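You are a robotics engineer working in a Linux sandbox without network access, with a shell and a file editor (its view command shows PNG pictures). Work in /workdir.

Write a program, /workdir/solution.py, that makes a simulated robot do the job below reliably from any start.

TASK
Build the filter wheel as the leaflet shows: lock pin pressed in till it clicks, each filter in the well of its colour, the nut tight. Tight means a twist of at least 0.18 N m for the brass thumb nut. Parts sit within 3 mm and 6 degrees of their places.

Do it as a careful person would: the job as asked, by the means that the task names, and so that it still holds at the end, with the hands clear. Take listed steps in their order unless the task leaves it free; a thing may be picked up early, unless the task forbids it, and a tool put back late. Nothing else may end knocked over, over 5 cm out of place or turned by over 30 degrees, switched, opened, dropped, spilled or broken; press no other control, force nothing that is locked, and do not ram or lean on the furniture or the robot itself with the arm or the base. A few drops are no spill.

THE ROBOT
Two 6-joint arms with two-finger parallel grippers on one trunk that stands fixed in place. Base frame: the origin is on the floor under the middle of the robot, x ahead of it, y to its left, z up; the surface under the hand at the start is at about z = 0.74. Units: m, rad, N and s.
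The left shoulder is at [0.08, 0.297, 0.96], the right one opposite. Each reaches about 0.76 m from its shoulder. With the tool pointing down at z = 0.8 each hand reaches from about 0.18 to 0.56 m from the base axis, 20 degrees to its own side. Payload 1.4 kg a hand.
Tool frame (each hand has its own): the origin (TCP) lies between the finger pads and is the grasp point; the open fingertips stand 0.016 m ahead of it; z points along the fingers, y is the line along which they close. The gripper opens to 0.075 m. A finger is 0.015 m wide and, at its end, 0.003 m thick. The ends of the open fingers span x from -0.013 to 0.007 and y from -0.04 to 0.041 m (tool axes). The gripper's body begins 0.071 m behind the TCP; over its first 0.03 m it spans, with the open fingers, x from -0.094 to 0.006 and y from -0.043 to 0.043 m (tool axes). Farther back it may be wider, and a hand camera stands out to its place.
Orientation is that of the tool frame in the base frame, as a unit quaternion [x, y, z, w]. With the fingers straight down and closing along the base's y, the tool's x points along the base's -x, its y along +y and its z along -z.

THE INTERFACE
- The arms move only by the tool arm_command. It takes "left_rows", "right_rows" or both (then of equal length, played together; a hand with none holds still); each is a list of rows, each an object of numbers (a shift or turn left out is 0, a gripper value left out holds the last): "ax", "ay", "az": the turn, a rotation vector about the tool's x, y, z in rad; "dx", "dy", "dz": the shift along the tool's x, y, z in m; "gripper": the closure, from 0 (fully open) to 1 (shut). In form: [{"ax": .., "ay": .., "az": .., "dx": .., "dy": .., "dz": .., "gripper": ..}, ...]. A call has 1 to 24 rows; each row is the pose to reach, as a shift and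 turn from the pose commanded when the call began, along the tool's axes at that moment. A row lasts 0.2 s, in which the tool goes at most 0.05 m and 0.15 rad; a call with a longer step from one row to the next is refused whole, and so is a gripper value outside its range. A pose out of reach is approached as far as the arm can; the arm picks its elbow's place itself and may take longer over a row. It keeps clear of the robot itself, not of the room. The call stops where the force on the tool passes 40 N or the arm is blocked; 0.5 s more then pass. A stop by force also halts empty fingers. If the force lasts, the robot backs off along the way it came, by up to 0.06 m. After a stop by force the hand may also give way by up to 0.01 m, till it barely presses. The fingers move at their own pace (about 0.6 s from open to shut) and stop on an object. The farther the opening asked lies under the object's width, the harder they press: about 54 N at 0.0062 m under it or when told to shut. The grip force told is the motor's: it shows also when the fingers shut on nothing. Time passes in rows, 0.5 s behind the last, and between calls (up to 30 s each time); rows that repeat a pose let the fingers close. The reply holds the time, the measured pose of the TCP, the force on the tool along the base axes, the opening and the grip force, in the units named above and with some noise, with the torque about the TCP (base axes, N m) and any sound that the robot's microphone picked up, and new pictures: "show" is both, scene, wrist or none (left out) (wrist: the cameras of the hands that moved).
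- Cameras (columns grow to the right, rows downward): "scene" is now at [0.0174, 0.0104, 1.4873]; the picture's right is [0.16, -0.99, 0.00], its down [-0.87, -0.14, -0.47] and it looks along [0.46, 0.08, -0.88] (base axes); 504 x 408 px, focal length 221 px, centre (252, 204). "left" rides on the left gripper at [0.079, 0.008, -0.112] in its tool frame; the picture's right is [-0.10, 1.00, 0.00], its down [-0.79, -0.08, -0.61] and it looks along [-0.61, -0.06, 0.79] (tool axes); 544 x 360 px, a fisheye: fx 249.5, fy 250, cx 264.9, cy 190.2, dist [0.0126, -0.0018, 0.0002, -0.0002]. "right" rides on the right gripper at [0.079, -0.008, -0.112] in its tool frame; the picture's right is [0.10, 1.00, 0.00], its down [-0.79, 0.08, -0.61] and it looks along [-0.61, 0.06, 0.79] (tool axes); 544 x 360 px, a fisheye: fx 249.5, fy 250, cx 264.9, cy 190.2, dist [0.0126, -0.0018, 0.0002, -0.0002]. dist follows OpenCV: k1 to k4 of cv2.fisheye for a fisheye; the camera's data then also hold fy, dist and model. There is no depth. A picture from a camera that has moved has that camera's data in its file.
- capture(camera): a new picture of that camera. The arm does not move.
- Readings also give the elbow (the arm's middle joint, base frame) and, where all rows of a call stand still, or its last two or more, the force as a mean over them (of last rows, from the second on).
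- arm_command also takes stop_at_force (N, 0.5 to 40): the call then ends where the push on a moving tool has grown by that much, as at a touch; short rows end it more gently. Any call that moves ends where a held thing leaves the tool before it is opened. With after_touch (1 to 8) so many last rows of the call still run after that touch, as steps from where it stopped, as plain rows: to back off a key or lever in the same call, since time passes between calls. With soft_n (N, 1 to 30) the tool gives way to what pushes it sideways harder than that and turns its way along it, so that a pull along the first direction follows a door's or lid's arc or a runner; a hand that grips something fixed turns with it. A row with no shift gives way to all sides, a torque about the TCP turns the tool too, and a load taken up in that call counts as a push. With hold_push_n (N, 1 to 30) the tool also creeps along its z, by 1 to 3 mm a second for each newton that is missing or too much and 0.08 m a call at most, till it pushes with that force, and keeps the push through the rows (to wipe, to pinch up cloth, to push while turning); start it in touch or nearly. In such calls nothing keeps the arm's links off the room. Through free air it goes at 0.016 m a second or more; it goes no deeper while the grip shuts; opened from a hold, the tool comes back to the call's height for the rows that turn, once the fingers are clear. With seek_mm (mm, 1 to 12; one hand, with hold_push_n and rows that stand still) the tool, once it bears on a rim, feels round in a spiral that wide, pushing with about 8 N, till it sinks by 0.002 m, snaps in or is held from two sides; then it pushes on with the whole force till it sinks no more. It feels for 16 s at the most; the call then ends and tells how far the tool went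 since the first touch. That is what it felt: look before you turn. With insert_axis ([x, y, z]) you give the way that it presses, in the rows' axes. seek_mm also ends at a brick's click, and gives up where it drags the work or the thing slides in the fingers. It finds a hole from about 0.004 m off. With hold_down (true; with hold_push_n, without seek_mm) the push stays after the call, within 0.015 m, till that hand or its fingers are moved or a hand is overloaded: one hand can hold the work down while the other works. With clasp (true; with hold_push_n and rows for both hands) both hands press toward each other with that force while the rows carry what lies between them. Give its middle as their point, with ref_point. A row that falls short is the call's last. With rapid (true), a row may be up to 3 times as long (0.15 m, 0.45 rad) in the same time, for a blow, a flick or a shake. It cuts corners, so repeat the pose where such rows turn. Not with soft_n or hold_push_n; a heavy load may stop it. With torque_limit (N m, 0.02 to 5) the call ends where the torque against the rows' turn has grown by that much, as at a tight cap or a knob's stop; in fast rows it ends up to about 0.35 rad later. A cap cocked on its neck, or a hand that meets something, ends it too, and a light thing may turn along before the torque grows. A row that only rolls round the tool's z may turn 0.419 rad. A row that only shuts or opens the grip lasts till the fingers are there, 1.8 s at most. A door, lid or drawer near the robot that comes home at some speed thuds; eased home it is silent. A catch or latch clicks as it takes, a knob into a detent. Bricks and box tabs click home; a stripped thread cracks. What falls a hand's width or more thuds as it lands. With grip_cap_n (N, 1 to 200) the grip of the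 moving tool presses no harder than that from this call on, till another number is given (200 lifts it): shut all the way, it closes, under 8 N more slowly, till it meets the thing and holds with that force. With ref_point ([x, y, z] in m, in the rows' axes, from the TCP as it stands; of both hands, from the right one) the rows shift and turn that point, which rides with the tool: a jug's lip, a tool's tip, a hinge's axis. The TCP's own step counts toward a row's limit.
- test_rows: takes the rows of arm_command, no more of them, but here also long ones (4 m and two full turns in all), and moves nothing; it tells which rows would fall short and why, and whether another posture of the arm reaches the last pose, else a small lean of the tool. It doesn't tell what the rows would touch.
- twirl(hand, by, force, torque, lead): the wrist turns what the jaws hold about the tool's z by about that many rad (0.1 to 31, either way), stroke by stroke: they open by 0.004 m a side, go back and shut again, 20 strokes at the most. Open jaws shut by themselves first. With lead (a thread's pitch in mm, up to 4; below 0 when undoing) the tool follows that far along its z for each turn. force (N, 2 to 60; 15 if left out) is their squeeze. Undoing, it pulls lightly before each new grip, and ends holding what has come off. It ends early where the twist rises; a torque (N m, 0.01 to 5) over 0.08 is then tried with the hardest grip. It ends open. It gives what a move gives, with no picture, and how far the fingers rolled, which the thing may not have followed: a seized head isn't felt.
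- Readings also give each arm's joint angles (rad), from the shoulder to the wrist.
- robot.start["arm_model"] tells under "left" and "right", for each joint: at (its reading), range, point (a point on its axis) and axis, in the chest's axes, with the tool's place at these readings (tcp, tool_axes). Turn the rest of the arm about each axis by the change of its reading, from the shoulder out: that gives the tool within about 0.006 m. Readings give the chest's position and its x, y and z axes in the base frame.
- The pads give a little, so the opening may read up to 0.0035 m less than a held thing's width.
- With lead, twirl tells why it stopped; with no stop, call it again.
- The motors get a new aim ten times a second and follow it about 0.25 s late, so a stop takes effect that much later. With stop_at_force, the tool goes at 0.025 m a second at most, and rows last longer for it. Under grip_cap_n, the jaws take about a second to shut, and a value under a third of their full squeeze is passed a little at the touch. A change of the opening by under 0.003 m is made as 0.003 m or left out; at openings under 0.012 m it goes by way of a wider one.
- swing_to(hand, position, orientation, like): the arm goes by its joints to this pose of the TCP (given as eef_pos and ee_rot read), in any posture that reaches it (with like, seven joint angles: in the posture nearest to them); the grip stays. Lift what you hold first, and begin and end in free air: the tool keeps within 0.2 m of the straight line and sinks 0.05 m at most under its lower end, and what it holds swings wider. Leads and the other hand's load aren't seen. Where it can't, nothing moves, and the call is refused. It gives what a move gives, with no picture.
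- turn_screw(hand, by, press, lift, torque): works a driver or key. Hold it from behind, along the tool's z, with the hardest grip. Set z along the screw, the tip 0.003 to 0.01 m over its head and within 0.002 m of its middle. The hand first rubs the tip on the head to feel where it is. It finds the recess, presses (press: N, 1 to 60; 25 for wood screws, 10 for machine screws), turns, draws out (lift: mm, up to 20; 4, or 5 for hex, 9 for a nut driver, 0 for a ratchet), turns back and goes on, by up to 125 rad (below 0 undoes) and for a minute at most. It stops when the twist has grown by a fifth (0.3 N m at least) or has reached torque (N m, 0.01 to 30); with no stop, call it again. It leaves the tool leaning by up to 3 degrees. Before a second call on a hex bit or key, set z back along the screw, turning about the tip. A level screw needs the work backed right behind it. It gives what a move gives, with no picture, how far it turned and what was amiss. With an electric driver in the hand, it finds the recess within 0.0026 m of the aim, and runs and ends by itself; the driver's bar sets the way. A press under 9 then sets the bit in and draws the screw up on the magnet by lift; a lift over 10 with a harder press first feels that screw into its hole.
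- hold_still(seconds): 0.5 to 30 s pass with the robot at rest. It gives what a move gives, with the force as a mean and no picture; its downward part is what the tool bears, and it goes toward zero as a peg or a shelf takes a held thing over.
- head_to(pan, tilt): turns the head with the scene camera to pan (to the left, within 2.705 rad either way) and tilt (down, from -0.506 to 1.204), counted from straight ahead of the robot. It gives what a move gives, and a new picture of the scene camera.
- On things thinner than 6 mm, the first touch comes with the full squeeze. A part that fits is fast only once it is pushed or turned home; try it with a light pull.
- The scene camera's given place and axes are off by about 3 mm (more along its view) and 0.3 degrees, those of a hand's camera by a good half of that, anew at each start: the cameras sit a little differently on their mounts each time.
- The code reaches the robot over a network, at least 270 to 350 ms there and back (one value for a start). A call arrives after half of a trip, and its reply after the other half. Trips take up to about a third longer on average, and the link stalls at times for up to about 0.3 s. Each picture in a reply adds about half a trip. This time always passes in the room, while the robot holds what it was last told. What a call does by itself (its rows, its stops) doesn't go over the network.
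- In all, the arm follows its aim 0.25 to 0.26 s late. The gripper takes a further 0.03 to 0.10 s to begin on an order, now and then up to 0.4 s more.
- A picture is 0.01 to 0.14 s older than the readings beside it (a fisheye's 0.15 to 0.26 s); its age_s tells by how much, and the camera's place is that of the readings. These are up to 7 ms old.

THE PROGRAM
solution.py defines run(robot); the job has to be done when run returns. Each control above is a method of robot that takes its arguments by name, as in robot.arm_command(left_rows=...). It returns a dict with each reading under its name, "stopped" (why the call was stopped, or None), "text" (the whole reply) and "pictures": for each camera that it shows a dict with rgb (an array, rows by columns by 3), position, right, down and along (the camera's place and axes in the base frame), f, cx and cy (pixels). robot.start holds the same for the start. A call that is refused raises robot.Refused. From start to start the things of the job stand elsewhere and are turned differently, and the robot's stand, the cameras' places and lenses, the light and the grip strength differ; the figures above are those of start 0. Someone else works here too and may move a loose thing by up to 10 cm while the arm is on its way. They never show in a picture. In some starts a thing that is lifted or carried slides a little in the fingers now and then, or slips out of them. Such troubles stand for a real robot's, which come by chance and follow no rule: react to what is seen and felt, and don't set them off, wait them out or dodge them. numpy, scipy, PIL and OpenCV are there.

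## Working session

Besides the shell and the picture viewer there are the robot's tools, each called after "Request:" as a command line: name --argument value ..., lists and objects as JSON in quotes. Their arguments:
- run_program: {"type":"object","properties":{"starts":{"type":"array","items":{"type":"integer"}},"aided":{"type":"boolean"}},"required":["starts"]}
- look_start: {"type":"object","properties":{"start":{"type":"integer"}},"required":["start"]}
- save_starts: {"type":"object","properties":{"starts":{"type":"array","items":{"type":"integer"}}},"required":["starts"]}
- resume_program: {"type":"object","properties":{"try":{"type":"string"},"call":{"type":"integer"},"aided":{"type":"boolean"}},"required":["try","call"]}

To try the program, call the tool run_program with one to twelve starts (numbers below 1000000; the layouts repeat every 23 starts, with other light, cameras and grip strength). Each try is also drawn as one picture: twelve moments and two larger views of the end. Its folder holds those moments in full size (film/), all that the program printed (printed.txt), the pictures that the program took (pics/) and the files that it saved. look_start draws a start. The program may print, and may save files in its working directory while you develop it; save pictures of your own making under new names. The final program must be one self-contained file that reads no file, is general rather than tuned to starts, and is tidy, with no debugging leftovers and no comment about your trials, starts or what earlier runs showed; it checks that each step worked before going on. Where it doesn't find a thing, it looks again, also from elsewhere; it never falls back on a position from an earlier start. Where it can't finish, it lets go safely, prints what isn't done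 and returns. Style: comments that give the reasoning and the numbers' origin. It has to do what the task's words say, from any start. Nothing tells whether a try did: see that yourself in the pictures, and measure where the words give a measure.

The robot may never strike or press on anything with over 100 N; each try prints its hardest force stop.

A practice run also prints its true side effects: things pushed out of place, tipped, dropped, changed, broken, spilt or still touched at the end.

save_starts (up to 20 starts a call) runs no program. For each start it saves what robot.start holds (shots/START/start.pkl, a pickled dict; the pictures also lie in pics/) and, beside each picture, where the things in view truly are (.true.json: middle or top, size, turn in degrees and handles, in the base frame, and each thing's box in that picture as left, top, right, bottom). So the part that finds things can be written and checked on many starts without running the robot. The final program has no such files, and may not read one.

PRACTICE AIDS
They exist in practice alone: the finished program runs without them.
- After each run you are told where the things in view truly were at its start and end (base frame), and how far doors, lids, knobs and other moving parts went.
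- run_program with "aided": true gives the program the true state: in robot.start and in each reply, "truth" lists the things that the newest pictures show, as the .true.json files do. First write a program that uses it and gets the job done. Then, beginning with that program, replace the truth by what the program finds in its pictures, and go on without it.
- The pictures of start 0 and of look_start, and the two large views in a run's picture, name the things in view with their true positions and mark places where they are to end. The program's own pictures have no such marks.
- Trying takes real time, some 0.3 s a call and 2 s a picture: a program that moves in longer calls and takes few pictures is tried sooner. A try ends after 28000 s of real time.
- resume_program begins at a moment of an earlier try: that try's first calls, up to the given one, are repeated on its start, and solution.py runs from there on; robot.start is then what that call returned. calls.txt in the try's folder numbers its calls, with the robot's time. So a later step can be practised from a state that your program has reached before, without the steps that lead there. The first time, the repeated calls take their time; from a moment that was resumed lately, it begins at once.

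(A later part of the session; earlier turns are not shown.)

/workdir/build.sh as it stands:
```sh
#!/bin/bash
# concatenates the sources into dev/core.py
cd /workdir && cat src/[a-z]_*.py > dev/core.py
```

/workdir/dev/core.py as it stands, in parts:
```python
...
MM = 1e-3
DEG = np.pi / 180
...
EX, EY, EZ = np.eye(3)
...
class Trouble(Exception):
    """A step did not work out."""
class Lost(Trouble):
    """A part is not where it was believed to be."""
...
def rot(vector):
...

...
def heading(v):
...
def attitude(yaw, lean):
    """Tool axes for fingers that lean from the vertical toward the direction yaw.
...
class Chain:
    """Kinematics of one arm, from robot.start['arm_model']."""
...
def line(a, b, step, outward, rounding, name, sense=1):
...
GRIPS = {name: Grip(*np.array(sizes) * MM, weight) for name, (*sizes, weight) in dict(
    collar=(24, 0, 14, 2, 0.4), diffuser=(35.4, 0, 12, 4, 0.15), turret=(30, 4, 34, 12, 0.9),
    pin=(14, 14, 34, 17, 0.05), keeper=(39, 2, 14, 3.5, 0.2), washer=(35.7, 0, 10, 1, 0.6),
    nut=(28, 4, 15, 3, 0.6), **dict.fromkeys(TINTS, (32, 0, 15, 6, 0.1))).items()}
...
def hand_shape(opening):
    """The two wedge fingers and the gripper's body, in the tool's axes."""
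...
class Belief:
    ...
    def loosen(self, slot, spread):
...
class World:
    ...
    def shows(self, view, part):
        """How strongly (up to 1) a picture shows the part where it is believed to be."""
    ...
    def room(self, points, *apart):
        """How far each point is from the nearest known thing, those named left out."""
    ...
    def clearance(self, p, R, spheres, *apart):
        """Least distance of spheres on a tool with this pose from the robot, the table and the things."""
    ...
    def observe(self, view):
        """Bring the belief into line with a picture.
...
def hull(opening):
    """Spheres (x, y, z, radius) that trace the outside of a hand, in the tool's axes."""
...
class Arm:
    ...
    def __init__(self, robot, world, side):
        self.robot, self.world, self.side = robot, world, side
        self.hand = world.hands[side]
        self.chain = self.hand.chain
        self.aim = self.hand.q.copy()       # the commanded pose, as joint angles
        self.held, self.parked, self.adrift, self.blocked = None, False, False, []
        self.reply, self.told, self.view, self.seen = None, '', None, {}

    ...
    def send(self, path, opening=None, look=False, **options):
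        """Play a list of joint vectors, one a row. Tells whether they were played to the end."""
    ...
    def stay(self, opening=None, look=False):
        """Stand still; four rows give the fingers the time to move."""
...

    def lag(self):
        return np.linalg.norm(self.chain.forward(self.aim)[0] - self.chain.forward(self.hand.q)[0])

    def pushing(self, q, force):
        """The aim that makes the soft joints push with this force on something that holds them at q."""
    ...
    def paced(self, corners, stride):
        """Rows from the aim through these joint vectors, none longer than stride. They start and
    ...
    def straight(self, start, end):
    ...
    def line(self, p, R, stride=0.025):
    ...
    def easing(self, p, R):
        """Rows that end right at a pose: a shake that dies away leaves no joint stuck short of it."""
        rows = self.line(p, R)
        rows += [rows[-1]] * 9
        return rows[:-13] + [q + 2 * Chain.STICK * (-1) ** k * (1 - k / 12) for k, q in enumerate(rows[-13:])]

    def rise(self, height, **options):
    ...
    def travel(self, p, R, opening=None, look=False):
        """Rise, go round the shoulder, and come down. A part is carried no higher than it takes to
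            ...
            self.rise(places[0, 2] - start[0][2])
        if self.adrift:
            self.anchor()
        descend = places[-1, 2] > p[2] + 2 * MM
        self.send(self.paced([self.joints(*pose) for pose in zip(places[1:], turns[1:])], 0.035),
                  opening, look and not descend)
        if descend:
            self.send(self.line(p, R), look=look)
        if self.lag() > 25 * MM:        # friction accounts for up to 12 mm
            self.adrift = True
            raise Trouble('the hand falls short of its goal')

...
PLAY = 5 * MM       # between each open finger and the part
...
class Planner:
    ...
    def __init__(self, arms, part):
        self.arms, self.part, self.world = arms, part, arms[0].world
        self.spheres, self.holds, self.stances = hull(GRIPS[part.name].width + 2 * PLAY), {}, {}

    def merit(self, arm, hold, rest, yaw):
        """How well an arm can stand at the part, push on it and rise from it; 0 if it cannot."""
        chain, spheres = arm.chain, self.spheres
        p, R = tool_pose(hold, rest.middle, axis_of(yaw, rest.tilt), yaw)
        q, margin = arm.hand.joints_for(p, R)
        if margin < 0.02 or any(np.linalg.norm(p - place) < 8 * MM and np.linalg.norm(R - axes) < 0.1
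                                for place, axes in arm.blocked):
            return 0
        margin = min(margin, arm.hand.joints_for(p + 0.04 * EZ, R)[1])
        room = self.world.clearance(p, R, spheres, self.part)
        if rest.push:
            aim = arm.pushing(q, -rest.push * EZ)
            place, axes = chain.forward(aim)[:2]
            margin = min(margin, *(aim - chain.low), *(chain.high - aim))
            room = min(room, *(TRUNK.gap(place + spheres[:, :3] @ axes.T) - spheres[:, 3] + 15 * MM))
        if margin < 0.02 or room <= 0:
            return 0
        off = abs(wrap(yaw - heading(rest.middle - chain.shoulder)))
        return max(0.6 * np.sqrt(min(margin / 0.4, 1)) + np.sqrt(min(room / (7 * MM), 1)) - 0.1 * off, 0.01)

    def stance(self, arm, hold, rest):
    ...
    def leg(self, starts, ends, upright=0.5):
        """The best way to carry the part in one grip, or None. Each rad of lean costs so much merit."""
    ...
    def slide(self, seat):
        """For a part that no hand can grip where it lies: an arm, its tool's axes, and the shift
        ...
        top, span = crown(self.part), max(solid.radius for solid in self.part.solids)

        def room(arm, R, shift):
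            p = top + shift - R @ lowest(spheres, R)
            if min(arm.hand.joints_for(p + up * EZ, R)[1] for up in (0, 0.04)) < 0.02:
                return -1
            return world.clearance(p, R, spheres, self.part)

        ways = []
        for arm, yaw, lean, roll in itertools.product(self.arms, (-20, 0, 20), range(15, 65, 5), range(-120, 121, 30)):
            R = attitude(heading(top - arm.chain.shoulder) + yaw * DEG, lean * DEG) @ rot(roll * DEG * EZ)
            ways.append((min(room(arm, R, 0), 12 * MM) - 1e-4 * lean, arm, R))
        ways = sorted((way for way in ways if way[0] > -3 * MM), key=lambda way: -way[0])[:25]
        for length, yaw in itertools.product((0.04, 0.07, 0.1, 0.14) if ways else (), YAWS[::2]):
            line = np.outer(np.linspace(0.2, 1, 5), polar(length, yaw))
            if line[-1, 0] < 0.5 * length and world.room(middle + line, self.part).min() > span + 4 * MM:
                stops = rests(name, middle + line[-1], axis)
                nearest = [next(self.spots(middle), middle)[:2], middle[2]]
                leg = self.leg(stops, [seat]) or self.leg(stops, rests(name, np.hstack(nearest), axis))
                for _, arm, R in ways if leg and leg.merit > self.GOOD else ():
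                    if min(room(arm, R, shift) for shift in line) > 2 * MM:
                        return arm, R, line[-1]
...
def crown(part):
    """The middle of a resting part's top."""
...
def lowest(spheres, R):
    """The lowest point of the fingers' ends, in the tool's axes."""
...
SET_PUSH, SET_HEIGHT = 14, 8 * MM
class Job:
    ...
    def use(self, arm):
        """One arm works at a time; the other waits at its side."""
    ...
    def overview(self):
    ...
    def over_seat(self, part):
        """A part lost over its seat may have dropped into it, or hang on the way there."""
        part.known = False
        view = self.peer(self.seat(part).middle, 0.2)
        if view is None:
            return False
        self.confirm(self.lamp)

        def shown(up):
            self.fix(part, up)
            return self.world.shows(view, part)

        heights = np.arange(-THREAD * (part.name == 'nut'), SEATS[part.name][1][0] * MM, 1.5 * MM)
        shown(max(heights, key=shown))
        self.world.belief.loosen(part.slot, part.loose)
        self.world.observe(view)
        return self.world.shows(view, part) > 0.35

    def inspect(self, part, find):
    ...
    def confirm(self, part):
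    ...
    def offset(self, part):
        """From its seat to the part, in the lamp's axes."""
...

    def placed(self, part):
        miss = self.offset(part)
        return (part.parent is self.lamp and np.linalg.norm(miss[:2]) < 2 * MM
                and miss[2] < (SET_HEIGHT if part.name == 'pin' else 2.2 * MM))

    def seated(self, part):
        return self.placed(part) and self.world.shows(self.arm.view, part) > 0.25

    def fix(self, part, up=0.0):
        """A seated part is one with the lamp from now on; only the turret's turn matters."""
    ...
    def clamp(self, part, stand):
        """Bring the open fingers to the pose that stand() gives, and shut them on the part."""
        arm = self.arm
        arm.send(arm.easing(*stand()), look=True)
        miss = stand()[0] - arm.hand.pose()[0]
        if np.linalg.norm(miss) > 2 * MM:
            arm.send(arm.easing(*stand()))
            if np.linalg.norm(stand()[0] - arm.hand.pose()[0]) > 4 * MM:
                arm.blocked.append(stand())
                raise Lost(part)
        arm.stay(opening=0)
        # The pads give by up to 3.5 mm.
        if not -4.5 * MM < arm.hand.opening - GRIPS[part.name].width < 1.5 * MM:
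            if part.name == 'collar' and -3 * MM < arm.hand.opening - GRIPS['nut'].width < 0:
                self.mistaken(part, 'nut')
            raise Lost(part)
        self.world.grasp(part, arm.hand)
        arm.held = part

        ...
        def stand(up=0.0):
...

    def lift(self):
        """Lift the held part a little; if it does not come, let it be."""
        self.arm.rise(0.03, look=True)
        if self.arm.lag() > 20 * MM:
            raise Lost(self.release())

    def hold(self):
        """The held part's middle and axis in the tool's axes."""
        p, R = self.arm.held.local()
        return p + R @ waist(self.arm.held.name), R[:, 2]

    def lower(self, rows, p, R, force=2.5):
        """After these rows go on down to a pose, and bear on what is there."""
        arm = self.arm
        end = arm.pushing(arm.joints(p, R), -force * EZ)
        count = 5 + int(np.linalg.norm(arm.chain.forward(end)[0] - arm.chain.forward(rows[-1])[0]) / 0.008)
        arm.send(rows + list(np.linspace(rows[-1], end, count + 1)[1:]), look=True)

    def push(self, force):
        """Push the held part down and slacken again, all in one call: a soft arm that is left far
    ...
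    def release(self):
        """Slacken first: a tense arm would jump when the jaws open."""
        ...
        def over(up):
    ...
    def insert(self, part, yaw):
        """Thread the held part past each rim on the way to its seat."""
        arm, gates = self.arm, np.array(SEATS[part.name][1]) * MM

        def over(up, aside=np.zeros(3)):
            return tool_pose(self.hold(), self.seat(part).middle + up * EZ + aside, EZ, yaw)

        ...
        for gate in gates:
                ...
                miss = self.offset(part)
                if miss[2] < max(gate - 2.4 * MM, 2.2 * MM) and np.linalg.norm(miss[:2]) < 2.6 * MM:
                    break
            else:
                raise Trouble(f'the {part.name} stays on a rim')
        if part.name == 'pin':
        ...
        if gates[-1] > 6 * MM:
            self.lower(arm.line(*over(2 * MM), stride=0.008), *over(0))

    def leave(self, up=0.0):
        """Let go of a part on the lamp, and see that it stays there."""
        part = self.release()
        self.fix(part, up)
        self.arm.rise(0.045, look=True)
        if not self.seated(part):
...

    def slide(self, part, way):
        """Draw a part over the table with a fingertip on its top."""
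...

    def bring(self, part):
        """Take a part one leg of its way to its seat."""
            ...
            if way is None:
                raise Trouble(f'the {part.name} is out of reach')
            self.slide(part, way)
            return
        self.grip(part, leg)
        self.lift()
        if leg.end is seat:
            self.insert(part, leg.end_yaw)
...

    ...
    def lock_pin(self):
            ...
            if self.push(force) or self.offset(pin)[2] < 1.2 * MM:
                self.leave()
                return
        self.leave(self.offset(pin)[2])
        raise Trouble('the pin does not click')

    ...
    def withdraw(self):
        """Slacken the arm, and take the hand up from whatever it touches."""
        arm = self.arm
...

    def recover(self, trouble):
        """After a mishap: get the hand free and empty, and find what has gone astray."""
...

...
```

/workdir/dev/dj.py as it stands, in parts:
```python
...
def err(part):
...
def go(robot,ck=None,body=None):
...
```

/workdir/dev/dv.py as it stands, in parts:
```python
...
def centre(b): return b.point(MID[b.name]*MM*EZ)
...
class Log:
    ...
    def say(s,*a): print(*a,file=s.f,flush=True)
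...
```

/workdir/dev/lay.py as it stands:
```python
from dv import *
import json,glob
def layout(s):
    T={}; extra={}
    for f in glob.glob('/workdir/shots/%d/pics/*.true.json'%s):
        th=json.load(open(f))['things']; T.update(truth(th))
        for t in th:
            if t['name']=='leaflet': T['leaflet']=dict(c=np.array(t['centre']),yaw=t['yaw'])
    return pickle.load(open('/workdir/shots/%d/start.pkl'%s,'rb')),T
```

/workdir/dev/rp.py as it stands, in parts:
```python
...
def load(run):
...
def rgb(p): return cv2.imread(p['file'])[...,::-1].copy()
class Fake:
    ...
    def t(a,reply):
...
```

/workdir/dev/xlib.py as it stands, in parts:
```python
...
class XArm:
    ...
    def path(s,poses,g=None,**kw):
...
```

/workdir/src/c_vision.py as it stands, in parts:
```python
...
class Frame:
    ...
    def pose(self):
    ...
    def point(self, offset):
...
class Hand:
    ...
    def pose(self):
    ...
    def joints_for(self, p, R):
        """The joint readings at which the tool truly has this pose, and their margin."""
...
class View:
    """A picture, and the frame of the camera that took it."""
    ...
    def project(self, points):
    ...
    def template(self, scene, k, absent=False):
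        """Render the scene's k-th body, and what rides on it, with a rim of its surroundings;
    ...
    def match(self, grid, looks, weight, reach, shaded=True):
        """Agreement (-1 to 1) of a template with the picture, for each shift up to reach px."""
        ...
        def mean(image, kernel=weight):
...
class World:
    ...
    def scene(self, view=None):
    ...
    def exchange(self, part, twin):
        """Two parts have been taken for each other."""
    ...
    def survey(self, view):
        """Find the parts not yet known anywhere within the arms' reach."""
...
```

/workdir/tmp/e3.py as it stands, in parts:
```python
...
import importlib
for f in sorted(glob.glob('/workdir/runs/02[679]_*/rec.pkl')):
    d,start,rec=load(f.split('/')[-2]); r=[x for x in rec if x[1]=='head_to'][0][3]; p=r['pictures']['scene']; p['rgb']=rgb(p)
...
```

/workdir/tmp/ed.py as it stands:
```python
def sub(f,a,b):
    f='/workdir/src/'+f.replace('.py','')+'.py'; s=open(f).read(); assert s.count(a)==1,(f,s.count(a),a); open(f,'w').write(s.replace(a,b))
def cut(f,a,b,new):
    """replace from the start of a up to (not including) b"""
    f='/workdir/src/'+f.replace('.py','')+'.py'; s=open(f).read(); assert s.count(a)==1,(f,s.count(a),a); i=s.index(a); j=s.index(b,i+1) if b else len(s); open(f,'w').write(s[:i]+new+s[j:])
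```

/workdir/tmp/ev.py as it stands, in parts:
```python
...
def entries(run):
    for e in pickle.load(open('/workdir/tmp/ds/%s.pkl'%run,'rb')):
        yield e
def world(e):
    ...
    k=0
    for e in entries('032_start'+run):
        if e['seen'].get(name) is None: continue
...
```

```bash
cd /workdir && cat > tmp/se.py <<'E'
import sys; sys.path.insert(0,'/workdir/tmp')
from ev import *
order=list(SEATS); out=[]
for run in sys.argv[2:]:
    last=None
    for e in entries('032_start'+run):
        W=world(e); h=W.hands[e['side']]; lamp=W.parts['lamp']
        if not lamp.known or np.linalg.norm(h.pose()[0]-lamp.point(60*MM*EZ))>.16: continue
        W.belief.x=e['x']; v=View({**e['pic'],'rgb':rgb(e['pic'])},h.camera)
        on=[n for n in order if W.parts[n].parent is lamp and W.parts[n].known]
        nxt=next((n for n in order if n not in on),None)
        def pa(b):
            sc=W.scene(v); k=[t[0] for t in sc].index(b); d=[v.template(sc,k,a) for a in (False,True)]
            if not d[0] or not d[1]: return None
            return [float(v.match(*x[:3],2,shaded=s)[0].max()) for s in (True,False) for x in d]+[float(d[0][3])]
        if on and not e['held'] and (e['n']%3==0 or on[-1]!='nut'):
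            for n in on[-2:]:
                r=pa(W.parts[n])
                if r: out.append((run,e['n'],n,1,*r))
        if nxt and (not e['held']):
            b=W.parts[nxt]; b.known=True; b.put(lamp,SEATS[nxt][0],np.eye(3),np.zeros(6)); r=pa(b)
            if r: out.append((run,e['n'],nxt,0,*r))
pickle.dump(out,open(sys.argv[1],'wb'))
E
(OMP_NUM_THREADS=1 python tmp/se.py tmp/se1.pkl 2 5 9 & OMP_NUM_THREADS=1 python tmp/se.py tmp/se2.pkl 10 14 3; wait); cat > tmp/se3.py <<'E'
import pickle,numpy as np
np.set_printoptions(precision=2,suppress=True,linewidth=200)
o=pickle.load(open('/workdir/tmp/se1.pkl','rb'))+pickle.load(open('/workdir/tmp/se2.pkl','rb'))
grp=lambda n:'cell' if n in('purple','blue','green','yellow','orange','red') else n
for g in dict.fromkeys(grp(x[2]) for x in o):
    for t in(1,0):
        a=np.array([x[4:] for x in o if grp(x[2])==g and x[3]==t])
        if len(a):
            q=lambda v:np.percentile(v,[0,10,50,90,100])
            print('%-8s'%g,t,'%3d'%len(a),'old',q(a[:,0]-np.maximum(a[:,1],0)**2),'p-a',q(a[:,0]-a[:,1]),'lines p-a',q(a[:,2]-a[:,3]),'p',q(a[:,0])[[0,2,4]])
E
python tmp/se3.py
```

```text
collar   1  17 old [0.47 0.56 0.64 0.78 0.81] p-a [0.25 0.41 0.52 0.62 0.66] lines p-a [0.2  0.33 0.46 0.6  0.65] p [0.57 0.72 0.87]
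diffuser 1  41 old [0.14 0.19 0.27 0.37 0.51] p-a [-0.07  0.    0.07  0.15  0.27] lines p-a [-0.15 -0.07  0.04  0.11  0.3 ] p [0.43 0.75 0.92]
diffuser 0   6 old [-0.12 -0.1  -0.04  0.01  0.04] p-a [-0.19 -0.17 -0.11 -0.06 -0.04] lines p-a [-0.15 -0.12 -0.06 -0.03 -0.02] p [0.72 0.82 0.87]
turret   1  66 old [0.52 0.57 0.63 0.68 0.73] p-a [0.27 0.32 0.4  0.49 0.52] lines p-a [0.32 0.37 0.46 0.56 0.64] p [0.58 0.77 0.84]
turret   0  11 old [-0.32 -0.24 -0.21 -0.15 -0.13] p-a [-0.46 -0.42 -0.35 -0.32 -0.3 ] lines p-a [-0.43 -0.4  -0.36 -0.33 -0.28] p [0.3  0.49 0.53]
pin      1  64 old [0.21 0.52 0.72 0.83 0.91] p-a [-0.02  0.37  0.53  0.71  0.89] lines p-a [-0.02  0.19  0.54  0.76  1.03] p [0.51 0.77 0.93]
pin      0  30 old [-0.71 -0.69 -0.52 -0.22 -0.04] p-a [-0.84 -0.77 -0.63 -0.32 -0.27] lines p-a [-0.88 -0.75 -0.61 -0.19 -0.15] p [-0.01  0.26  0.65]
cell     1 112 old [0.24 0.49 0.62 0.69 0.79] p-a [-0.01  0.25  0.37  0.45  0.56] lines p-a [-0.03  0.11  0.29  0.41  0.62] p [0.57 0.88 0.94]
cell     0  95 old [-0.55 -0.4  -0.15 -0.04  0.28] p-a [-0.63 -0.54 -0.34 -0.25  0.05] lines p-a [-0.76 -0.57 -0.36 -0.21  0.07] p [0.15 0.38 0.65]
keeper   1  16 old [0.42 0.46 0.54 0.59 0.65] p-a [0.19 0.21 0.29 0.34 0.4 ] lines p-a [0.19 0.2  0.29 0.34 0.43] p [0.73 0.81 0.86]
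keeper   0  10 old [-0.28 -0.26 -0.21 -0.16 -0.07] p-a [-0.38 -0.37 -0.35 -0.31 -0.23] lines p-a [-0.47 -0.45 -0.39 -0.36 -0.28] p [0.46 0.51 0.57]
washer   1  33 old [-0.16  0.36  0.48  0.53  0.59] p-a [-0.33  0.16  0.23  0.28  0.34] lines p-a [-0.29  0.13  0.38  0.43  0.5 ] p [0.45 0.84 0.94]
washer   0  11 old [-0.39 -0.38 -0.15 -0.08 -0.01] p-a [-0.49 -0.49 -0.31 -0.18 -0.14] lines p-a [-0.56 -0.52 -0.29 -0.19 -0.06] p [0.36 0.56 0.72]
nut      1  28 old [0.65 0.67 0.71 0.76 0.79] p-a [0.44 0.45 0.64 0.67 0.71] lines p-a [0.47 0.5  0.67 0.76 0.79] p [0.67 0.75 0.84]
nut      0   5 old [-0.28 -0.27  0.01  0.46  0.72] p-a [-0.5  -0.5  -0.24  0.25  0.51] lines p-a [-0.71 -0.63 -0.27  0.21  0.51] p [0.13 0.16 0.8 ]
```

```bash
cd /workdir && cat > tmp/se4.py <<'E'
import sys; sys.path.insert(0,'/workdir/tmp')
from ev import *
o=pickle.load(open('/workdir/tmp/se1.pkl','rb'))+pickle.load(open('/workdir/tmp/se2.pkl','rb'))
print([(x[0],x[1],x[2],x[3],round(x[4]-max(x[5],0)**2,2)) for x in o if (x[3]==0 and x[4]-max(x[5],0)**2>.05) or (x[3]==1 and x[4]-max(x[5],0)**2<.2)])
tiles=[]
for run in ('2','9','14'):
    want=[[x[1] for x in o if x[0]==run and x[2]=='diffuser' and x[3]==t][:1] for t in (0,1)]; want=sum(want,[])
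    for e in entries('032_start'+run):
        if e['n'] not in want: continue
        W=world(e); W.belief.x=e['x']; h=W.hands[e['side']]; im=rgb(e['pic']); v=View({**e['pic'],'rgb':im},h.camera)
        u=v.project(W.parts['lamp'].point(WINDOW)).astype(int); c=cv2.getRectSubPix(im,(110,110),(float(u[0]),float(u[1])))
        tiles.append(cv2.resize(c[...,::-1],None,fx=2,fy=2))
        for nm,off in (('top',12*MM*EZ),('win',0*EZ)):
            u=v.project(W.parts['lamp'].point(WINDOW+off)).astype(int); print(run,e['n'],nm,v.light[u[1]-3:u[1]+4,u[0]-3:u[0]+4].mean((0,1)))
cv2.imwrite('tmp/a.png',np.hstack(tiles))
E
OMP_NUM_THREADS=1 python tmp/se4.py
```

```text
[('2', 66, 'diffuser', 1, 0.19), ('2', 90, 'purple', 0, 0.05), ('2', 98, 'purple', 0, 0.05), ('5', 95, 'purple', 0, 0.17), ('5', 242, 'washer', 1, -0.16), ('5', 242, 'nut', 0, 0.06), ('9', 57, 'diffuser', 1, 0.18), ('9', 114, 'purple', 0, 0.2), ('9', 123, 'purple', 0, 0.16), ('14', 154, 'diffuser', 1, 0.18), ('3', 204, 'diffuser', 1, 0.2), ('3', 208, 'diffuser', 1, 0.19), ('3', 219, 'diffuser', 1, 0.14), ('3', 326, 'green', 0, 0.28), ('3', 614, 'nut', 0, 0.72)]
2 21 top [1.22 1.06 0.5 ]
2 21 win [1.21 1.06 0.5 ]
2 36 top [1.26 1.3  1.36]
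2 36 win [1.35 1.39 1.47]
9 22 top [1.09 0.95 0.43]
9 22 win [1.1  0.95 0.43]
9 38 top [1.1  1.14 1.19]
9 38 win [1.24 1.29 1.33]
14 20 top [0.53 0.46 0.2 ]
14 20 win [0.53 0.46 0.21]
14 44 top [0.4 0.4 0.4]
14 44 win [0.42 0.43 0.43]
```

View /workdir/tmp/a.png

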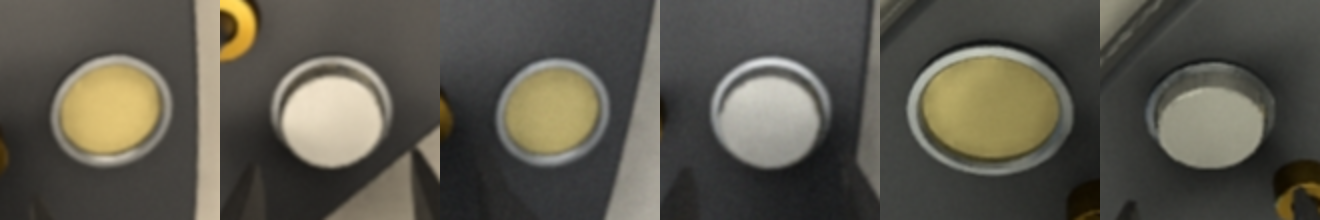

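```bash
cd /workdir && cat > tmp/c1.py <<'E'
import sys; sys.path.insert(0,'/workdir/tmp')
from ed import *
# ---- arm
sub('d_arm',"self.held, self.parked, self.adrift, self.blocked = None, False, False, []","self.held, self.parked, self.adrift, self.failed = None, False, False, []")
sub('d_arm','''    def lag(self):
''','''    def shunned(self, p, R):
        """How often the hand has failed within about 3 cm and 20 degrees of this pose."""
        return sum(np.exp(-np.sum((p - place)[:2] ** 2) / 0.03 ** 2 - np.sum((R - axes) ** 2) / 0.5 ** 2)
                   for place, axes in self.failed)

    def lag(self):
''')
sub('d_arm',"+ 2 * Chain.STICK * (-1) ** k * (1 - k / 12)","+ 3 * Chain.STICK * (-1) ** k * (1 - k / 12)")
sub('d_arm','''        if self.lag() > 25 * MM:        # friction accounts for up to 12 mm
            self.adrift = True
''','''        if self.lag() > 35 * MM:        # friction accounts for up to 20 mm at full stretch
            self.adrift = True
            self.failed.append((p, R))
''')
# ---- planner
sub('e_plan','''        self.spheres, self.holds, self.stances = hull(GRIPS[part.name].width + 2 * PLAY), {}, {}
''','''        width = GRIPS[part.name].width
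        self.spheres, self.holds, self.stances = hull(width + 2 * PLAY), {}, {}
        # The spindle is thin enough to pass between those spheres, so it is tested the other way round.
        self.fingers = hand_shape(width)[:4] + hand_shape(width + 2 * PLAY)[:4]
        heights = np.arange(44, 105, 6) * MM
        self.spindle = np.array([self.world.parts['lamp'].point(height * EZ) for height in heights])
        self.girth = np.where(heights < 88 * MM, 5, 3) * MM
''')
sub('e_plan','''        if margin < 0.02 or any(np.linalg.norm(p - place) < 8 * MM and np.linalg.norm(R - axes) < 0.1
                                for place, axes in arm.blocked):
            return 0
''','''        if margin < 0.02:
            return 0
''')
sub('e_plan','''        room = self.world.clearance(p, R, spheres, self.part)
        if rest.push:''','''        room = min(self.world.clearance(p, R, spheres, self.part),
                   *(np.min(solid.gap((self.spindle - p) @ R) - self.girth) for solid in self.fingers))
        if rest.push:''')
sub('e_plan','''        return max(0.6 * np.sqrt(min(margin / 0.4, 1)) + np.sqrt(min(room / (7 * MM), 1)) - 0.1 * off, 0.01)
''','''        merit = 0.6 * np.sqrt(min(margin / 0.4, 1)) + np.sqrt(min(room / (7 * MM), 1)) - 0.1 * off
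        return max(merit, 0.01) * 0.6 ** arm.shunned(p, R)
''')
cut('e_plan','''        ways = []
        for arm, yaw, lean, roll''','''        for length, yaw in itertools''','''        # A fingertip that leans by over 45 degrees skids; 10 degrees less are worth 3 mm of room.
        ways = []
        for arm, yaw, lean, roll in itertools.product(self.arms, (-20, 0, 20), range(15, 55, 5), range(-120, 121, 30)):
            R = attitude(heading(top - arm.chain.shoulder) + yaw * DEG, lean * DEG) @ rot(roll * DEG * EZ)
            gap = room(arm, R, 0)
            if gap > -3 * MM:
                ways.append((min(gap / MM, 5) - 0.3 * lean - 4 * arm.shunned(top, R), arm, R))
        ways = sorted(ways, key=lambda way: -way[0])[:25]
''')
# ---- job
sub('f_job',"        return self.world.shows(view, part) > 0.35\n","        return self.evident(view, part)\n")
sub('f_job','''    def seated(self, part):
        return self.placed(part) and self.world.shows(self.arm.view, part) > 0.25
''','''    def evident(self, view, part):
        # The diffuser changes little: it turns a round yellow window into a round white one.
        return self.world.shows(view, part) > (0.1 if part.name == 'diffuser' else 0.3)

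    def seated(self, part):
        return self.placed(part) and self.evident(self.arm.view, part)
''')
sub('f_job','''    def placed(self, part):
        miss = self.offset(part)
        return (part.parent is self.lamp and np.linalg.norm(miss[:2]) < 2 * MM
                and miss[2] < (SET_HEIGHT if part.name == 'pin' else 2.2 * MM))
''','''    def down(self, part):
        miss = self.offset(part)
        return np.linalg.norm(miss[:2]) < 2.6 * MM and miss[2] < (SET_HEIGHT if part.name == 'pin' else 2.2 * MM)

    def placed(self, part):
        return part.parent is self.lamp and self.down(part)
''')
sub('f_job','''            if np.linalg.norm(stand()[0] - arm.hand.pose()[0]) > 4 * MM:
                arm.blocked.append(stand())
''','''            if np.linalg.norm(stand()[0] - arm.hand.pose()[0]) > PLAY:
                arm.failed.append(stand())
''')
cut('f_job','''    def lift(self):''','''    def hold(self):''','')
sub('f_job','''        """After these rows go on down to a pose, and bear on what is there."""''',
'''        """After these rows go on down to a pose, and bear on what is there. The joints keep
        shaking on the way, or their friction would lead the hand off the straight line."""''')
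sub('f_job','''        arm.send(rows + list(np.linspace(rows[-1], end, count + 1)[1:]), look=True)
''','''        descent = np.linspace(rows[-1], end, count + 1)[1:]
        descent[:-1] += 1.5 * np.outer((-1) ** np.arange(count - 1), Chain.STICK)
        arm.send(rows + list(descent), look=True)
''')
sub('f_job','''and np.linalg.norm(miss[:2]) < 2.6 * MM:
                    break
            else:
                raise''','''and np.linalg.norm(miss[:2]) < 5 * MM:
                    break
            else:
                arm.failed.append(over(0))
                raise''')
sub('f_job','''            self.lower(arm.line(*over(2 * MM), stride=0.008), *over(0))
''','''            self.lower(arm.line(*over(2 * MM), stride=0.008), *over(0))
        if self.offset(part)[2] > 2.2 * MM:     # cocked on the spindle, perhaps
            self.push(6)
        if self.offset(part)[2] > 2.2 * MM:
            arm.failed.append(over(0))
            raise Trouble(f'the {part.name} does not go down')
''')
cut('f_job','''    def slide(self, part, way):''','''    def bring(self, part):''','''    def slide(self, part, way, force=4):
        """Draw a part over the table with a fingertip on its top."""
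        arm, R, shift = way
        tip = R @ lowest(hull(0), R)
        self.use(arm).travel(crown(part) - tip + 0.05 * EZ, R, opening=0.06, look=True)
        self.confirm(part)
        arm.send(arm.line(crown(part) - tip + 0.025 * EZ, R), look=True)
        self.confirm(part)
        arm.stay(opening=0)
        before = crown(part)
        p = before - tip
        self.lower(arm.easing(p + 3 * MM * EZ, R), p, R, force)
        arm.send(arm.paced([arm.pushing(q, -force * EZ) for q in arm.straight((p, R), (p + shift, R))], 0.006))
        # The part has come all the way, or the fingertip has skidded off it.
        way = (arm.hand.pose()[0] - p) * [1, 1, 0]
        arm.rise(0.04)
        part.known = False
        arm.stay(opening=0.06, look=True)
        part.known, origin = True, part.p

        def shown(share):
            part.p = origin + share * way
            return self.world.shows(arm.view, part)

        shown(max(np.linspace(0, 1.1, 23), key=shown))
        self.world.belief.loosen(part.slot, part.loose)
        arm.seen = self.world.observe(arm.view)
        if np.linalg.norm(crown(part) - before) < np.linalg.norm(shift) / 3:
            arm.failed.append((before, R))
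        self.confirm(part)

''')
sub('f_job','''                raise Trouble(f'the {part.name} is out of reach')
''','''                print(f'No hand gets at the {part.name}.')
                raise Lost(part)
''')
sub('f_job','''        self.lift()
        if leg.end is seat:''','''        self.arm.rise(0.03, look=True)
        if leg.end is seat:''')
sub('f_job','''                self.leave()
                return
        self.leave(self.offset(pin)[2])''','''                self.push(force)        # the click comes a little short of the stop
                self.leave()
                return
        self.leave(self.offset(pin)[2])''')
cut('f_job','''        """Slacken the arm, and take''','''    def recover(self''','''        """Slacken the arm, and take the hand up from whatever it touches. A part in its seat stays."""
        arm = self.arm
        if arm.held and self.lamp.known and self.down(arm.held):
            self.fix(self.release(), self.offset(arm.held)[2])
        arm.send(arm.paced([arm.hand.q], 0.02))
        if not arm.held and not arm.parked and arm.reply[arm.side + '_finger_force'] > 3:
            arm.stay(opening=arm.hand.opening + 2 * PLAY)
        arm.rise(0.04, look=True)

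''')
sub('f_job','''        if arm.held and self.lamp.known and self.down(arm.held):
            self.fix(self.release(), self.offset(arm.held)[2])
''','''        if arm.held and self.lamp.known and self.down(arm.held):
            part = self.release()
            self.fix(part, self.offset(part)[2] * (part.name in ('pin', 'nut')))
''')
E
python tmp/c1.py && ./build.sh && grep -n "blocked\|\.lift(" dev/core.py dev/dj.py; (OMP_NUM_THREADS=1 python tmp/t5.py 0 1 2 3 4 5 6 7 8 9 10 11 > tmp/o1.txt 2>&1 & OMP_NUM_THREADS=1 python tmp/t5.py 12 13 14 15 16 17 18 19 20 21 22 > tmp/o2.txt 2>&1; wait); cat tmp/o1.txt tmp/o2.txt
```

```text
dev/core.py:1719:        behind its aim counts as blocked. Tells whether something snapped."""
0 27s c:l0 d:l0 t:l10~l0:240 p:l50/-40(1.4)+l0 p:l0 b:l0 g:r50 y:l10 o:l10 r:l20 k:r40 w:l10 n:r50~l0:240
1 28s c:l0 d:l0 t:l0~l0:240 p:l0>r-30/60(1.5)+l0 p:l30 b:l0 g:l40 y:l20 o:r40 r:l20 k:l0 w:l0 n:l20~l0:240
2 22s c:l10 d:l0 t:l10~l0:240 p:l-30/60(1.3)+l0 p:r50 b:l30 g:l20 y:r30 o:l20 r:l20 k:r40 w:l40 n:r40~l10:230
3 25s c:l20 d:l0 t:l20~l30:150 p:l-37/53(1.4)+r30 p:r40 b:r50>l20 g:r44 y:l30 o:r30 r:r30 k:l30 w:NONE[slide]r50(1.4) n:r50~l30:130
4 27s c:l20 d:l0 t:l30~l30:130 p:l0>l-30/60(1.4)+r-12 p:r40 b:l30 g:r44 y:r40 o:r30 r:r30 k:l30 w:r47 n:r40~l30:110
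5 30s c:l0 d:l0 t:l10~l0:240 p:l-30/60(1.1)+l0 p:l20 b:r40 g:r20 y:l20 o:r40(1.3) r:l0 k:r30 w:r40 n:r40~l0:240
6 27s c:l20 d:l0 t:l20~l20:170 p:l0>r44/-46(1.4)+l-12 p:l47 b:r50 g:l40 y:r40 o:r30 r:r40 k:l20 w:r44 n:r44~l20:140
7 31s c:l0 d:l0 t:l30~l0:240 p:l-30/60(1.2)+l0 p:l0 b:l0 g:l20 y:r40 o:l30 r:l0 k:l0 w:l20 n:r50~l0:240
8 29s c:l20 d:l0 t:l0~l0:240 p:NONE[slide]l-12(1.4)>r44/-46(1.4)+l0 p:l40 b:l30 g:r50 y:l0 o:r30 r:l0 k:l40 w:r50 n:r40~l0:240
9 31s c:l0 d:l0 t:l0~l0:240 p:l20>r-30/60(1.4)+l0 p:r40 b:r30 g:r-12 y:l20 o:r40 r:l40 k:l0 w:r30 n:l30~l0:240
10 21s c:l20 d:l0 t:l30~l30:140 p:l-37/53(1.3)+r0 p:l20 b:r44 g:l40 y:r40 o:r20 r:r30 k:r47 w:r40 n:l40~l30:120
11 26s c:r30 d:r40 t:l30~r30:110 p:l10>l44/-46+l0 p:r30 b:r20 g:r20 y:r20 o:r40 r:r40 k:r30 w:r30 n:r30~r30:100
12 26s c:l20 d:l20 t:l44~l10:230 p:l-37/53(1.3)+l30 p:r44 b:l40 g:l20 y:r0>l30 o:r40>l30 r:l47 k:l20 w:l40 n:l50~l20:160
13 24s c:l0 d:l0 t:l40~l0:240 p:l50/-40(1.3)+l0 p:r50>l50 b:l0 g:l40 y:l30 o:r50 r:l0 k:l0 w:l30 n:l20~l0:240
14 27s c:l30 d:l20 t:l30~r30:130 p:l0>r50/-40+r0 p:l20 b:NONE[slide]l50(1.4) g:r40 y:r30 o:NONE[slide]r30(1.3) r:r20 k:r30 w:r30 n:r30~r30:110
15 21s c:l30 d:l20 t:l30~l30:110 p:l0>r44/-46+r0 p:r40 b:r44 g:r40 y:r30 o:r50(1.4) r:r30 k:r40 w:r40 n:r40~l40:120
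16 22s c:l10 d:l0 t:l20~l0:240 p:l44/-46(1.4)+l0 p:r40 b:l20 g:r47 y:r40 o:l40 r:r30 k:l30 w:r40 n:r40~l10:230
17 26s c:l0 d:l0 t:l40~l0:240 p:l0(1.5)>l44/-46(1.4)+l0 p:l0 b:r50 g:l30 y:l30 o:r50 r:r30 k:l20 w:r40 n:r40~l0:240
18 22s c:l0 d:l10 t:l0~l0:240 p:l44/-46+l0 p:r40 b:l0 g:r40 y:r47 o:l30 r:l40 k:l20 w:l20 n:r47~l0:240
19 32s c:l10 d:l0 t:l10~l10:230 p:l0>l44/-46(1.5)+l0 p:l20 b:l40 g:l20 y:l40 o:r40 r:r40 k:l20 w:r50 n:l20~l10:230
20 24s c:l0 d:l0 t:l20~l0:240 p:l44/-46(1.5)+l0 p:l30 b:r50 g:r44 y:r40 o:l30 r:r30 k:l10 w:l40 n:l10~l10:230
21 25s c:l0 d:l20 t:l10~l0:240 p:l-12(1.4)>l44/-46(1.4)+l0 p:l40 b:l40 g:r44 y:r50 o:r50(1.4) r:l30 k:l20 w:r44 n:r44~l10:230
22 24s c:l10 d:l0 t:l10~l0:240 p:l-30/60(1.4)+l0 p:r40 b:r30 g:r0 y:r20 o:r30 r:l40 k:l10 w:l0 n:r50~l10:230
```

```bash
cd /workdir && cat > tmp/c2.py <<'E'
import sys; sys.path.insert(0,'/workdir/tmp')
from ed import *
sub('f_job','''        arm = self.arm
        if arm.held and self.lamp.known and''','''        arm = self.arm
        if arm.parked:
            return
        if arm.held and self.lamp.known and''')
sub('f_job',"if not arm.held and not arm.parked and arm.reply","if not arm.held and arm.reply")
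E
python tmp/c2.py; ./build.sh; ls -d runs/02[679]_* runs/03[0-3]* | tr '\n' ' '; sed -i "s#'/workdir/runs/02\[679\]_\*/rec.pkl'))#'/workdir/runs/0[23]*/rec.pkl'))[int(sys.argv[1])::2]#" tmp/e3.py; cat dev/rp.py | head -40
```

```text
runs/026_start2 runs/027_start1 runs/027_start10 runs/027_start16 runs/027_start2 runs/027_start5 runs/027_start9 runs/029_start2 runs/030_start1 runs/030_start2 runs/030_start5 runs/030_start9 runs/031_start2 runs/032_start10 runs/032_start14 runs/032_start2 runs/032_start3 runs/032_start5 runs/032_start9 runs/033_start14 runs/033_start2 runs/033_start3 """Offline replay: python dev/rp.py RUN CK first last [-o calls...]; overlays go to tmp/a.png"""
import sys,glob,os; sys.path.insert(0,'/workdir/dev')
import dj
from dj import *
class Stop(BaseException): pass
def load(run):
    d=sorted(glob.glob('/workdir/runs/%s*'%run))[0]; start,rec=pickle.load(open(d+'/rec.pkl','rb'))
    files=sorted(glob.glob(d+'/pics/*.png'),key=lambda f:int(f.split('/')[-1].split('_')[0])); n=sum(len(r[3].get('pictures') or {}) for r in rec); files=files[len(files)-n:]
    it=iter(files)
    for r in rec:
        for c,p in (r[3].get('pictures') or {}).items(): p['file']=next(it)
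    return d,start,rec
def rgb(p): return cv2.imread(p['file'])[...,::-1].copy()
class Fake:
    Refused=Exception
    def __init__(s,start,rec,n,last): s.start=start; s.rec={r[0]:r for r in rec}; s.n=n; s.last=last
    def __getattr__(s,name):
        def call(**kw):
            s.n+=1
            if s.n>s.last or s.n not in s.rec: raise Stop
            n,nm,k,r=s.rec[s.n]
            if nm!=name or {a:len(b) for a,b in k.items() if a.endswith('rows')}.keys()!={a:0 for a in kw if a.endswith('rows')}.keys() or k.get('show')!=kw.get('show'): print('diverged at',n); raise Stop
            r=dict(r)
            if r.get('pictures'): r['pictures']={c:{**p,'rgb':rgb(p)} for c,p in r['pictures'].items()}
            return r
        return call
def replay(run,ck,last,hook=None):
    d,start,rec=load(run); os.makedirs('/workdir/tmp/rp',exist_ok=True); os.chdir('/workdir/tmp/rp'); open('log.txt','w')
    R=dj.R=Rec(Fake(start,rec,ck,last)); R.now={}; core.print=lambda *a: R.say('>>',*a)
    if ck:
        job,T=pickle.load(open(d+'/ck%d.pkl'%ck,'rb')); R.T=T; R.n=ck; job.hook(R)
        for n,b in job.parts.items(): b.solids=SHAPES[n]
    else: job=DJob(R)
    take=Arm.take
    def t(a,reply):
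        take(a,reply)
        if hook and reply.get('pictures'): hook(job,a,R,reply['pictures'][a.side])
    Arm.take=t
    try: job.resume() if ck else job.build()
    except Stop: pass
```

```bash
cd /workdir && sed -i "s#runs/0\[23\]\*/rec.pkl#runs/03[02]*/rec.pkl#" tmp/e3.py; (OMP_NUM_THREADS=1 python tmp/e3.py 0 > tmp/o1.txt 2>&1 & OMP_NUM_THREADS=1 python tmp/e3.py 1 > tmp/o2.txt 2>&1; wait); cat tmp/o1.txt tmp/o2.txt | cut -c1-220
```

```text
/030_start1 9s [] leaf [655. 194.] ['0.48'] min (0.74, 'diffuser')
/030_start5 10s [('diffuser', 590), ('washer', 593)] leaf [680. 189.] ['0.48'] min (0.72, 'turret')
032_start10 11s [] leaf False [] min (0.8, 'pin')
/032_start2 11s [] leaf [708. 193.] ['0.50'] min (0.83, 'turret')
/032_start5 9s [] leaf [680. 189.] ['0.49'] min (0.76, 'turret')
/030_start2 9s [] leaf [708. 193.] ['0.50'] min (0.83, 'turret')
/030_start9 9s [] leaf [624.  30.] ['0.49'] min (0.79, 'pin')
032_start14 10s [] leaf [753. -45.] ['0.47'] min (0.8, 'diffuser')
/032_start3 9s [] leaf [743. 133.] ['0.50'] min (0.8, 'pin')
/032_start9 9s [('diffuser', 541), ('washer', 552)] leaf [624.  30.] ['0.49'] min (0.82, 'pin')
```

```bash
cd /workdir && cat > solution.py <<'E'
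import sys; sys.path.insert(0,'/workdir/dev')
from dj import *
def body(job,R):
    W=job.world; W.survey(job.overview())
    T=R.T
    lx=T['lamp']['c']
    k=int(robot_start(R))
    name={0:'green',1:'washer',2:'pin'}[k]
    for a,b in (('washer','diffuser'),):
        if np.linalg.norm(centre(job.parts[a])-T[a]['c'])>.03: W.exchange(job.parts[a],job.parts[b])
    part=job.parts[name]; sp=hull(0); sign=1
    for lean,roll,force in [(50,90,4),(50,90,8),(50,0,4),(50,0,8),(45,-90,4),(45,30,4),(45,30,8),(40,90,4),(40,0,4),(55,90,8),(30,0,4),(30,90,2)]:
        top=crown(part); opts=[]
        for arm in job.arms:
            for r in (roll,-roll):
              for dy in (0,20,-20):
                Rm=attitude(heading(top-arm.chain.shoulder)+dy*DEG,lean*DEG)@rot(r*DEG*EZ); p=top-Rm@lowest(sp,Rm)
                m=min(arm.hand.joints_for(p+u*EZ,Rm)[1] for u in (0,.05)); room=W.clearance(p,Rm,sp,part)
                if m>.02 and room>.003: opts.append((min(room,.012)-1e-5*abs(dy)+1e-3*(arm is job.arm),arm,Rm))
        if not opts: R.say('SKIP',lean,roll); continue
        _,arm,Rm=max(opts,key=lambda o:o[0]); b=R.T[name]['c'].copy(); shift=np.array([-.02*sign,0,0]); sign=-sign
        try: Job.slide(job,part,(arm,Rm,shift),force)
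        except Trouble as e: R.say('T',e); job.withdraw()
        R.say('RES',name,lean,roll,force,'asked',shift*1e3,'moved',(R.T[name]['c']-b)*1e3,'err',dj.err(part),'agr',job.arm.seen.get(name),b)
        part.p=part.p+(R.T[name]['c']-centre(part))*[1,1,0]
import dj,os
def robot_start(R): return {'14':0,'5':1,'9':2}[os.getcwd().split('start')[-1]]
def run(robot): go(robot,body=body)
E
```

```text
(no output)
```

Request:
run_program --starts '[14,5,9]' --aided true

```text
start 14: the program ran to its end; ended at 261 s after 87 calls; force stops 0; side effects: none; picture: runs/034_start14/film.png
truly, at the start (base frame, m): filter viewer lamp middle [0.51, -0.012, 0.792], turned -90.0 degrees; opal diffuser middle [0.438, 0.138, 0.746], turned 25.0 degrees; brass collar middle [0.52, 0.453, 0.747], turned 11.0 degrees; filter turret middle [0.582, 0.254, 0.757], turned 69.0 degrees; red filter cell middle [0.581, -0.202, 0.748], turned 17.0 degrees; orange filter cell middle [0.638, -0.063, 0.748], turned 95.0 degrees; yellow filter cell middle [0.522, -0.241, 0.748], turned 42.0 degrees; green filter cell middle [0.607, -0.34, 0.748], turned -158.0 degrees; blue filter cell middle [0.671, -0.001, 0.748], turned -174.0 degrees; purple filter cell middle [0.38, -0.087, 0.748], turned -174.0 degrees; keeper ring middle [0.416, -0.232, 0.747], turned -94.0 degrees; thick washer middle [0.382, -0.324, 0.745], turned 46.0 degrees; brass thumb nut middle [0.548, -0.316, 0.747], turned 57.0 degrees; lock pin middle [0.446, 0.434, 0.747], turned -130.0 degrees; pin holder middle [0.425, 0.325, 0.75], turned -90.0 degrees
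truly, at the end (base frame, m): filter viewer lamp middle [0.51, -0.012, 0.792], turned -90.0 degrees; opal diffuser middle [0.438, 0.138, 0.746], turned 25.0 degrees; brass collar middle [0.52, 0.453, 0.747], turned 11.0 degrees; filter turret middle [0.582, 0.254, 0.757], turned 69.0 degrees; red filter cell middle [0.581, -0.202, 0.748], turned 17.0 degrees; orange filter cell middle [0.638, -0.063, 0.748], turned 95.0 degrees; yellow filter cell middle [0.522, -0.241, 0.748], turned 42.0 degrees; green filter cell middle [0.735, -0.322, 0.748], turned -171.0 degrees; blue filter cell middle [0.671, -0.001, 0.748], turned -174.0 degrees; purple filter cell middle [0.38, -0.087, 0.748], turned -174.0 degrees; keeper ring middle [0.416, -0.232, 0.747], turned -94.0 degrees; thick washer middle [0.382, -0.324, 0.745], turned 46.0 degrees; brass thumb nut middle [0.548, -0.316, 0.747], turned 57.0 degrees; lock pin middle [0.446, 0.434, 0.747], turned -130.0 degrees; leaflet middle [0.84, -0.054, 0.873], turned -102.0 degrees; pin holder middle [0.425, 0.325, 0.75], turned -90.0 degrees
ok 0

start 5: the program ran to its end; ended at 362 s after 120 calls; force stops 0; side effects: none; picture: runs/034_start5/film.png
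truly, at the start (base frame, m): filter viewer lamp middle [0.443, 0.115, 0.792], turned -178.0 degrees; opal diffuser middle [0.339, 0.282, 0.746], turned -82.0 degrees; brass collar middle [0.407, 0.318, 0.747], turned -17.0 degrees; filter turret middle [0.531, 0.324, 0.757], turned -3.0 degrees; red filter cell middle [0.388, -0.031, 0.748], turned -87.0 degrees; orange filter cell middle [0.587, 0.045, 0.748], turned 63.0 degrees; yellow filter cell middle [0.4, -0.092, 0.748], turned 171.0 degrees; green filter cell middle [0.372, -0.366, 0.748], turned 54.0 degrees; blue filter cell middle [0.596, -0.108, 0.748], turned 32.0 degrees; purple filter cell middle [0.449, -0.034, 0.748], turned 108.0 degrees; keeper ring middle [0.505, -0.322, 0.747], turned -157.0 degrees; thick washer middle [0.626, -0.237, 0.745], turned 112.0 degrees; brass thumb nut middle [0.44, -0.215, 0.747], turned -27.0 degrees; lock pin middle [0.364, 0.481, 0.747], turned 163.0 degrees; pin holder middle [0.375, 0.425, 0.75], turned -90.0 degrees
truly, at the end (base frame, m): filter viewer lamp middle [0.443, 0.115, 0.792], turned -178.0 degrees; opal diffuser middle [0.339, 0.282, 0.746], turned -82.0 degrees; brass collar middle [0.407, 0.318, 0.747], turned -17.0 degrees; filter turret middle [0.531, 0.324, 0.757], turned -3.0 degrees; red filter cell middle [0.388, -0.031, 0.748], turned -87.0 degrees; orange filter cell middle [0.587, 0.045, 0.748], turned 63.0 degrees; yellow filter cell middle [0.4, -0.092, 0.748], turned 171.0 degrees; green filter cell middle [0.372, -0.366, 0.748], turned 54.0 degrees; blue filter cell middle [0.596, -0.108, 0.748], turned 32.0 degrees; purple filter cell middle [0.449, -0.034, 0.748], turned 108.0 degrees; keeper ring middle [0.505, -0.322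, 0.747], turned -157.0 degrees; thick washer middle [0.609, -0.236, 0.745], turned 117.0 degrees; brass thumb nut middle [0.44, -0.215, 0.747], turned -27.0 degrees; lock pin middle [0.364, 0.481, 0.747], turned 163.0 degrees; pin holder middle [0.375, 0.425, 0.75], turned -90.0 degrees; leaflet middle [0.759, 0.176, 0.873], turned -91.0 degrees
ok 0

start 9: the program ran to its end; ended at 253 s after 81 calls; force stops 0; side effects: none; picture: runs/034_start9/film.png
truly, at the start (base frame, m): filter viewer lamp middle [0.417, 0.133, 0.792], turned 153.0 degrees; opal diffuser middle [0.296, 0.386, 0.746], turned 54.0 degrees; brass collar middle [0.402, 0.557, 0.747], turned -92.0 degrees; filter turret middle [0.49, 0.398, 0.757], turned 8.0 degrees; red filter cell middle [0.383, -0.209, 0.748], turned -104.0 degrees; orange filter cell middle [0.399, -0.303, 0.748], turned 140.0 degrees; yellow filter cell middle [0.41, -0.081, 0.748], turned 1.0 degrees; green filter cell middle [0.325, -0.332, 0.748], turned 49.0 degrees; blue filter cell middle [0.534, -0.172, 0.748], turned -180.0 degrees; purple filter cell middle [0.542, -0.092, 0.748], turned 65.0 degrees; keeper ring middle [0.325, -0.05, 0.747], turned -90.0 degrees; thick washer middle [0.474, -0.131, 0.745], turned 90.0 degrees; brass thumb nut middle [0.483, -0.047, 0.747], turned 74.0 degrees; lock pin middle [0.297, 0.584, 0.747], turned -158.0 degrees; pin holder middle [0.325, 0.475, 0.75], turned -90.0 degrees
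truly, at the end (base frame, m): filter viewer lamp middle [0.417, 0.133, 0.792], turned 153.0 degrees; opal diffuser middle [0.296, 0.386, 0.746], turned 54.0 degrees; brass collar middle [0.402, 0.557, 0.747], turned -92.0 degrees; filter turret middle [0.49, 0.398, 0.757], turned 8.0 degrees; red filter cell middle [0.383, -0.209, 0.748], turned -104.0 degrees; orange filter cell middle [0.399, -0.303, 0.748], turned 140.0 degrees; yellow filter cell middle [0.41, -0.081, 0.748], turned 1.0 degrees; green filter cell middle [0.325, -0.332, 0.748], turned 49.0 degrees; blue filter cell middle [0.534, -0.172, 0.748], turned -180.0 degrees; purple filter cell middle [0.542, -0.092, 0.748], turned 65.0 degrees; keeper ring middle [0.325, -0.05, 0.747], turned -90.0 degrees; thick washer middle [0.474, -0.131, 0.745], turned 90.0 degrees; brass thumb nut middle [0.483, -0.047, 0.747], turned 74.0 degrees; lock pin middle [0.346, 0.516, 0.747], turned -63.0 degrees; pin holder middle [0.301, 0.455, 0.75], turned -78.0 degrees
ok 0
```

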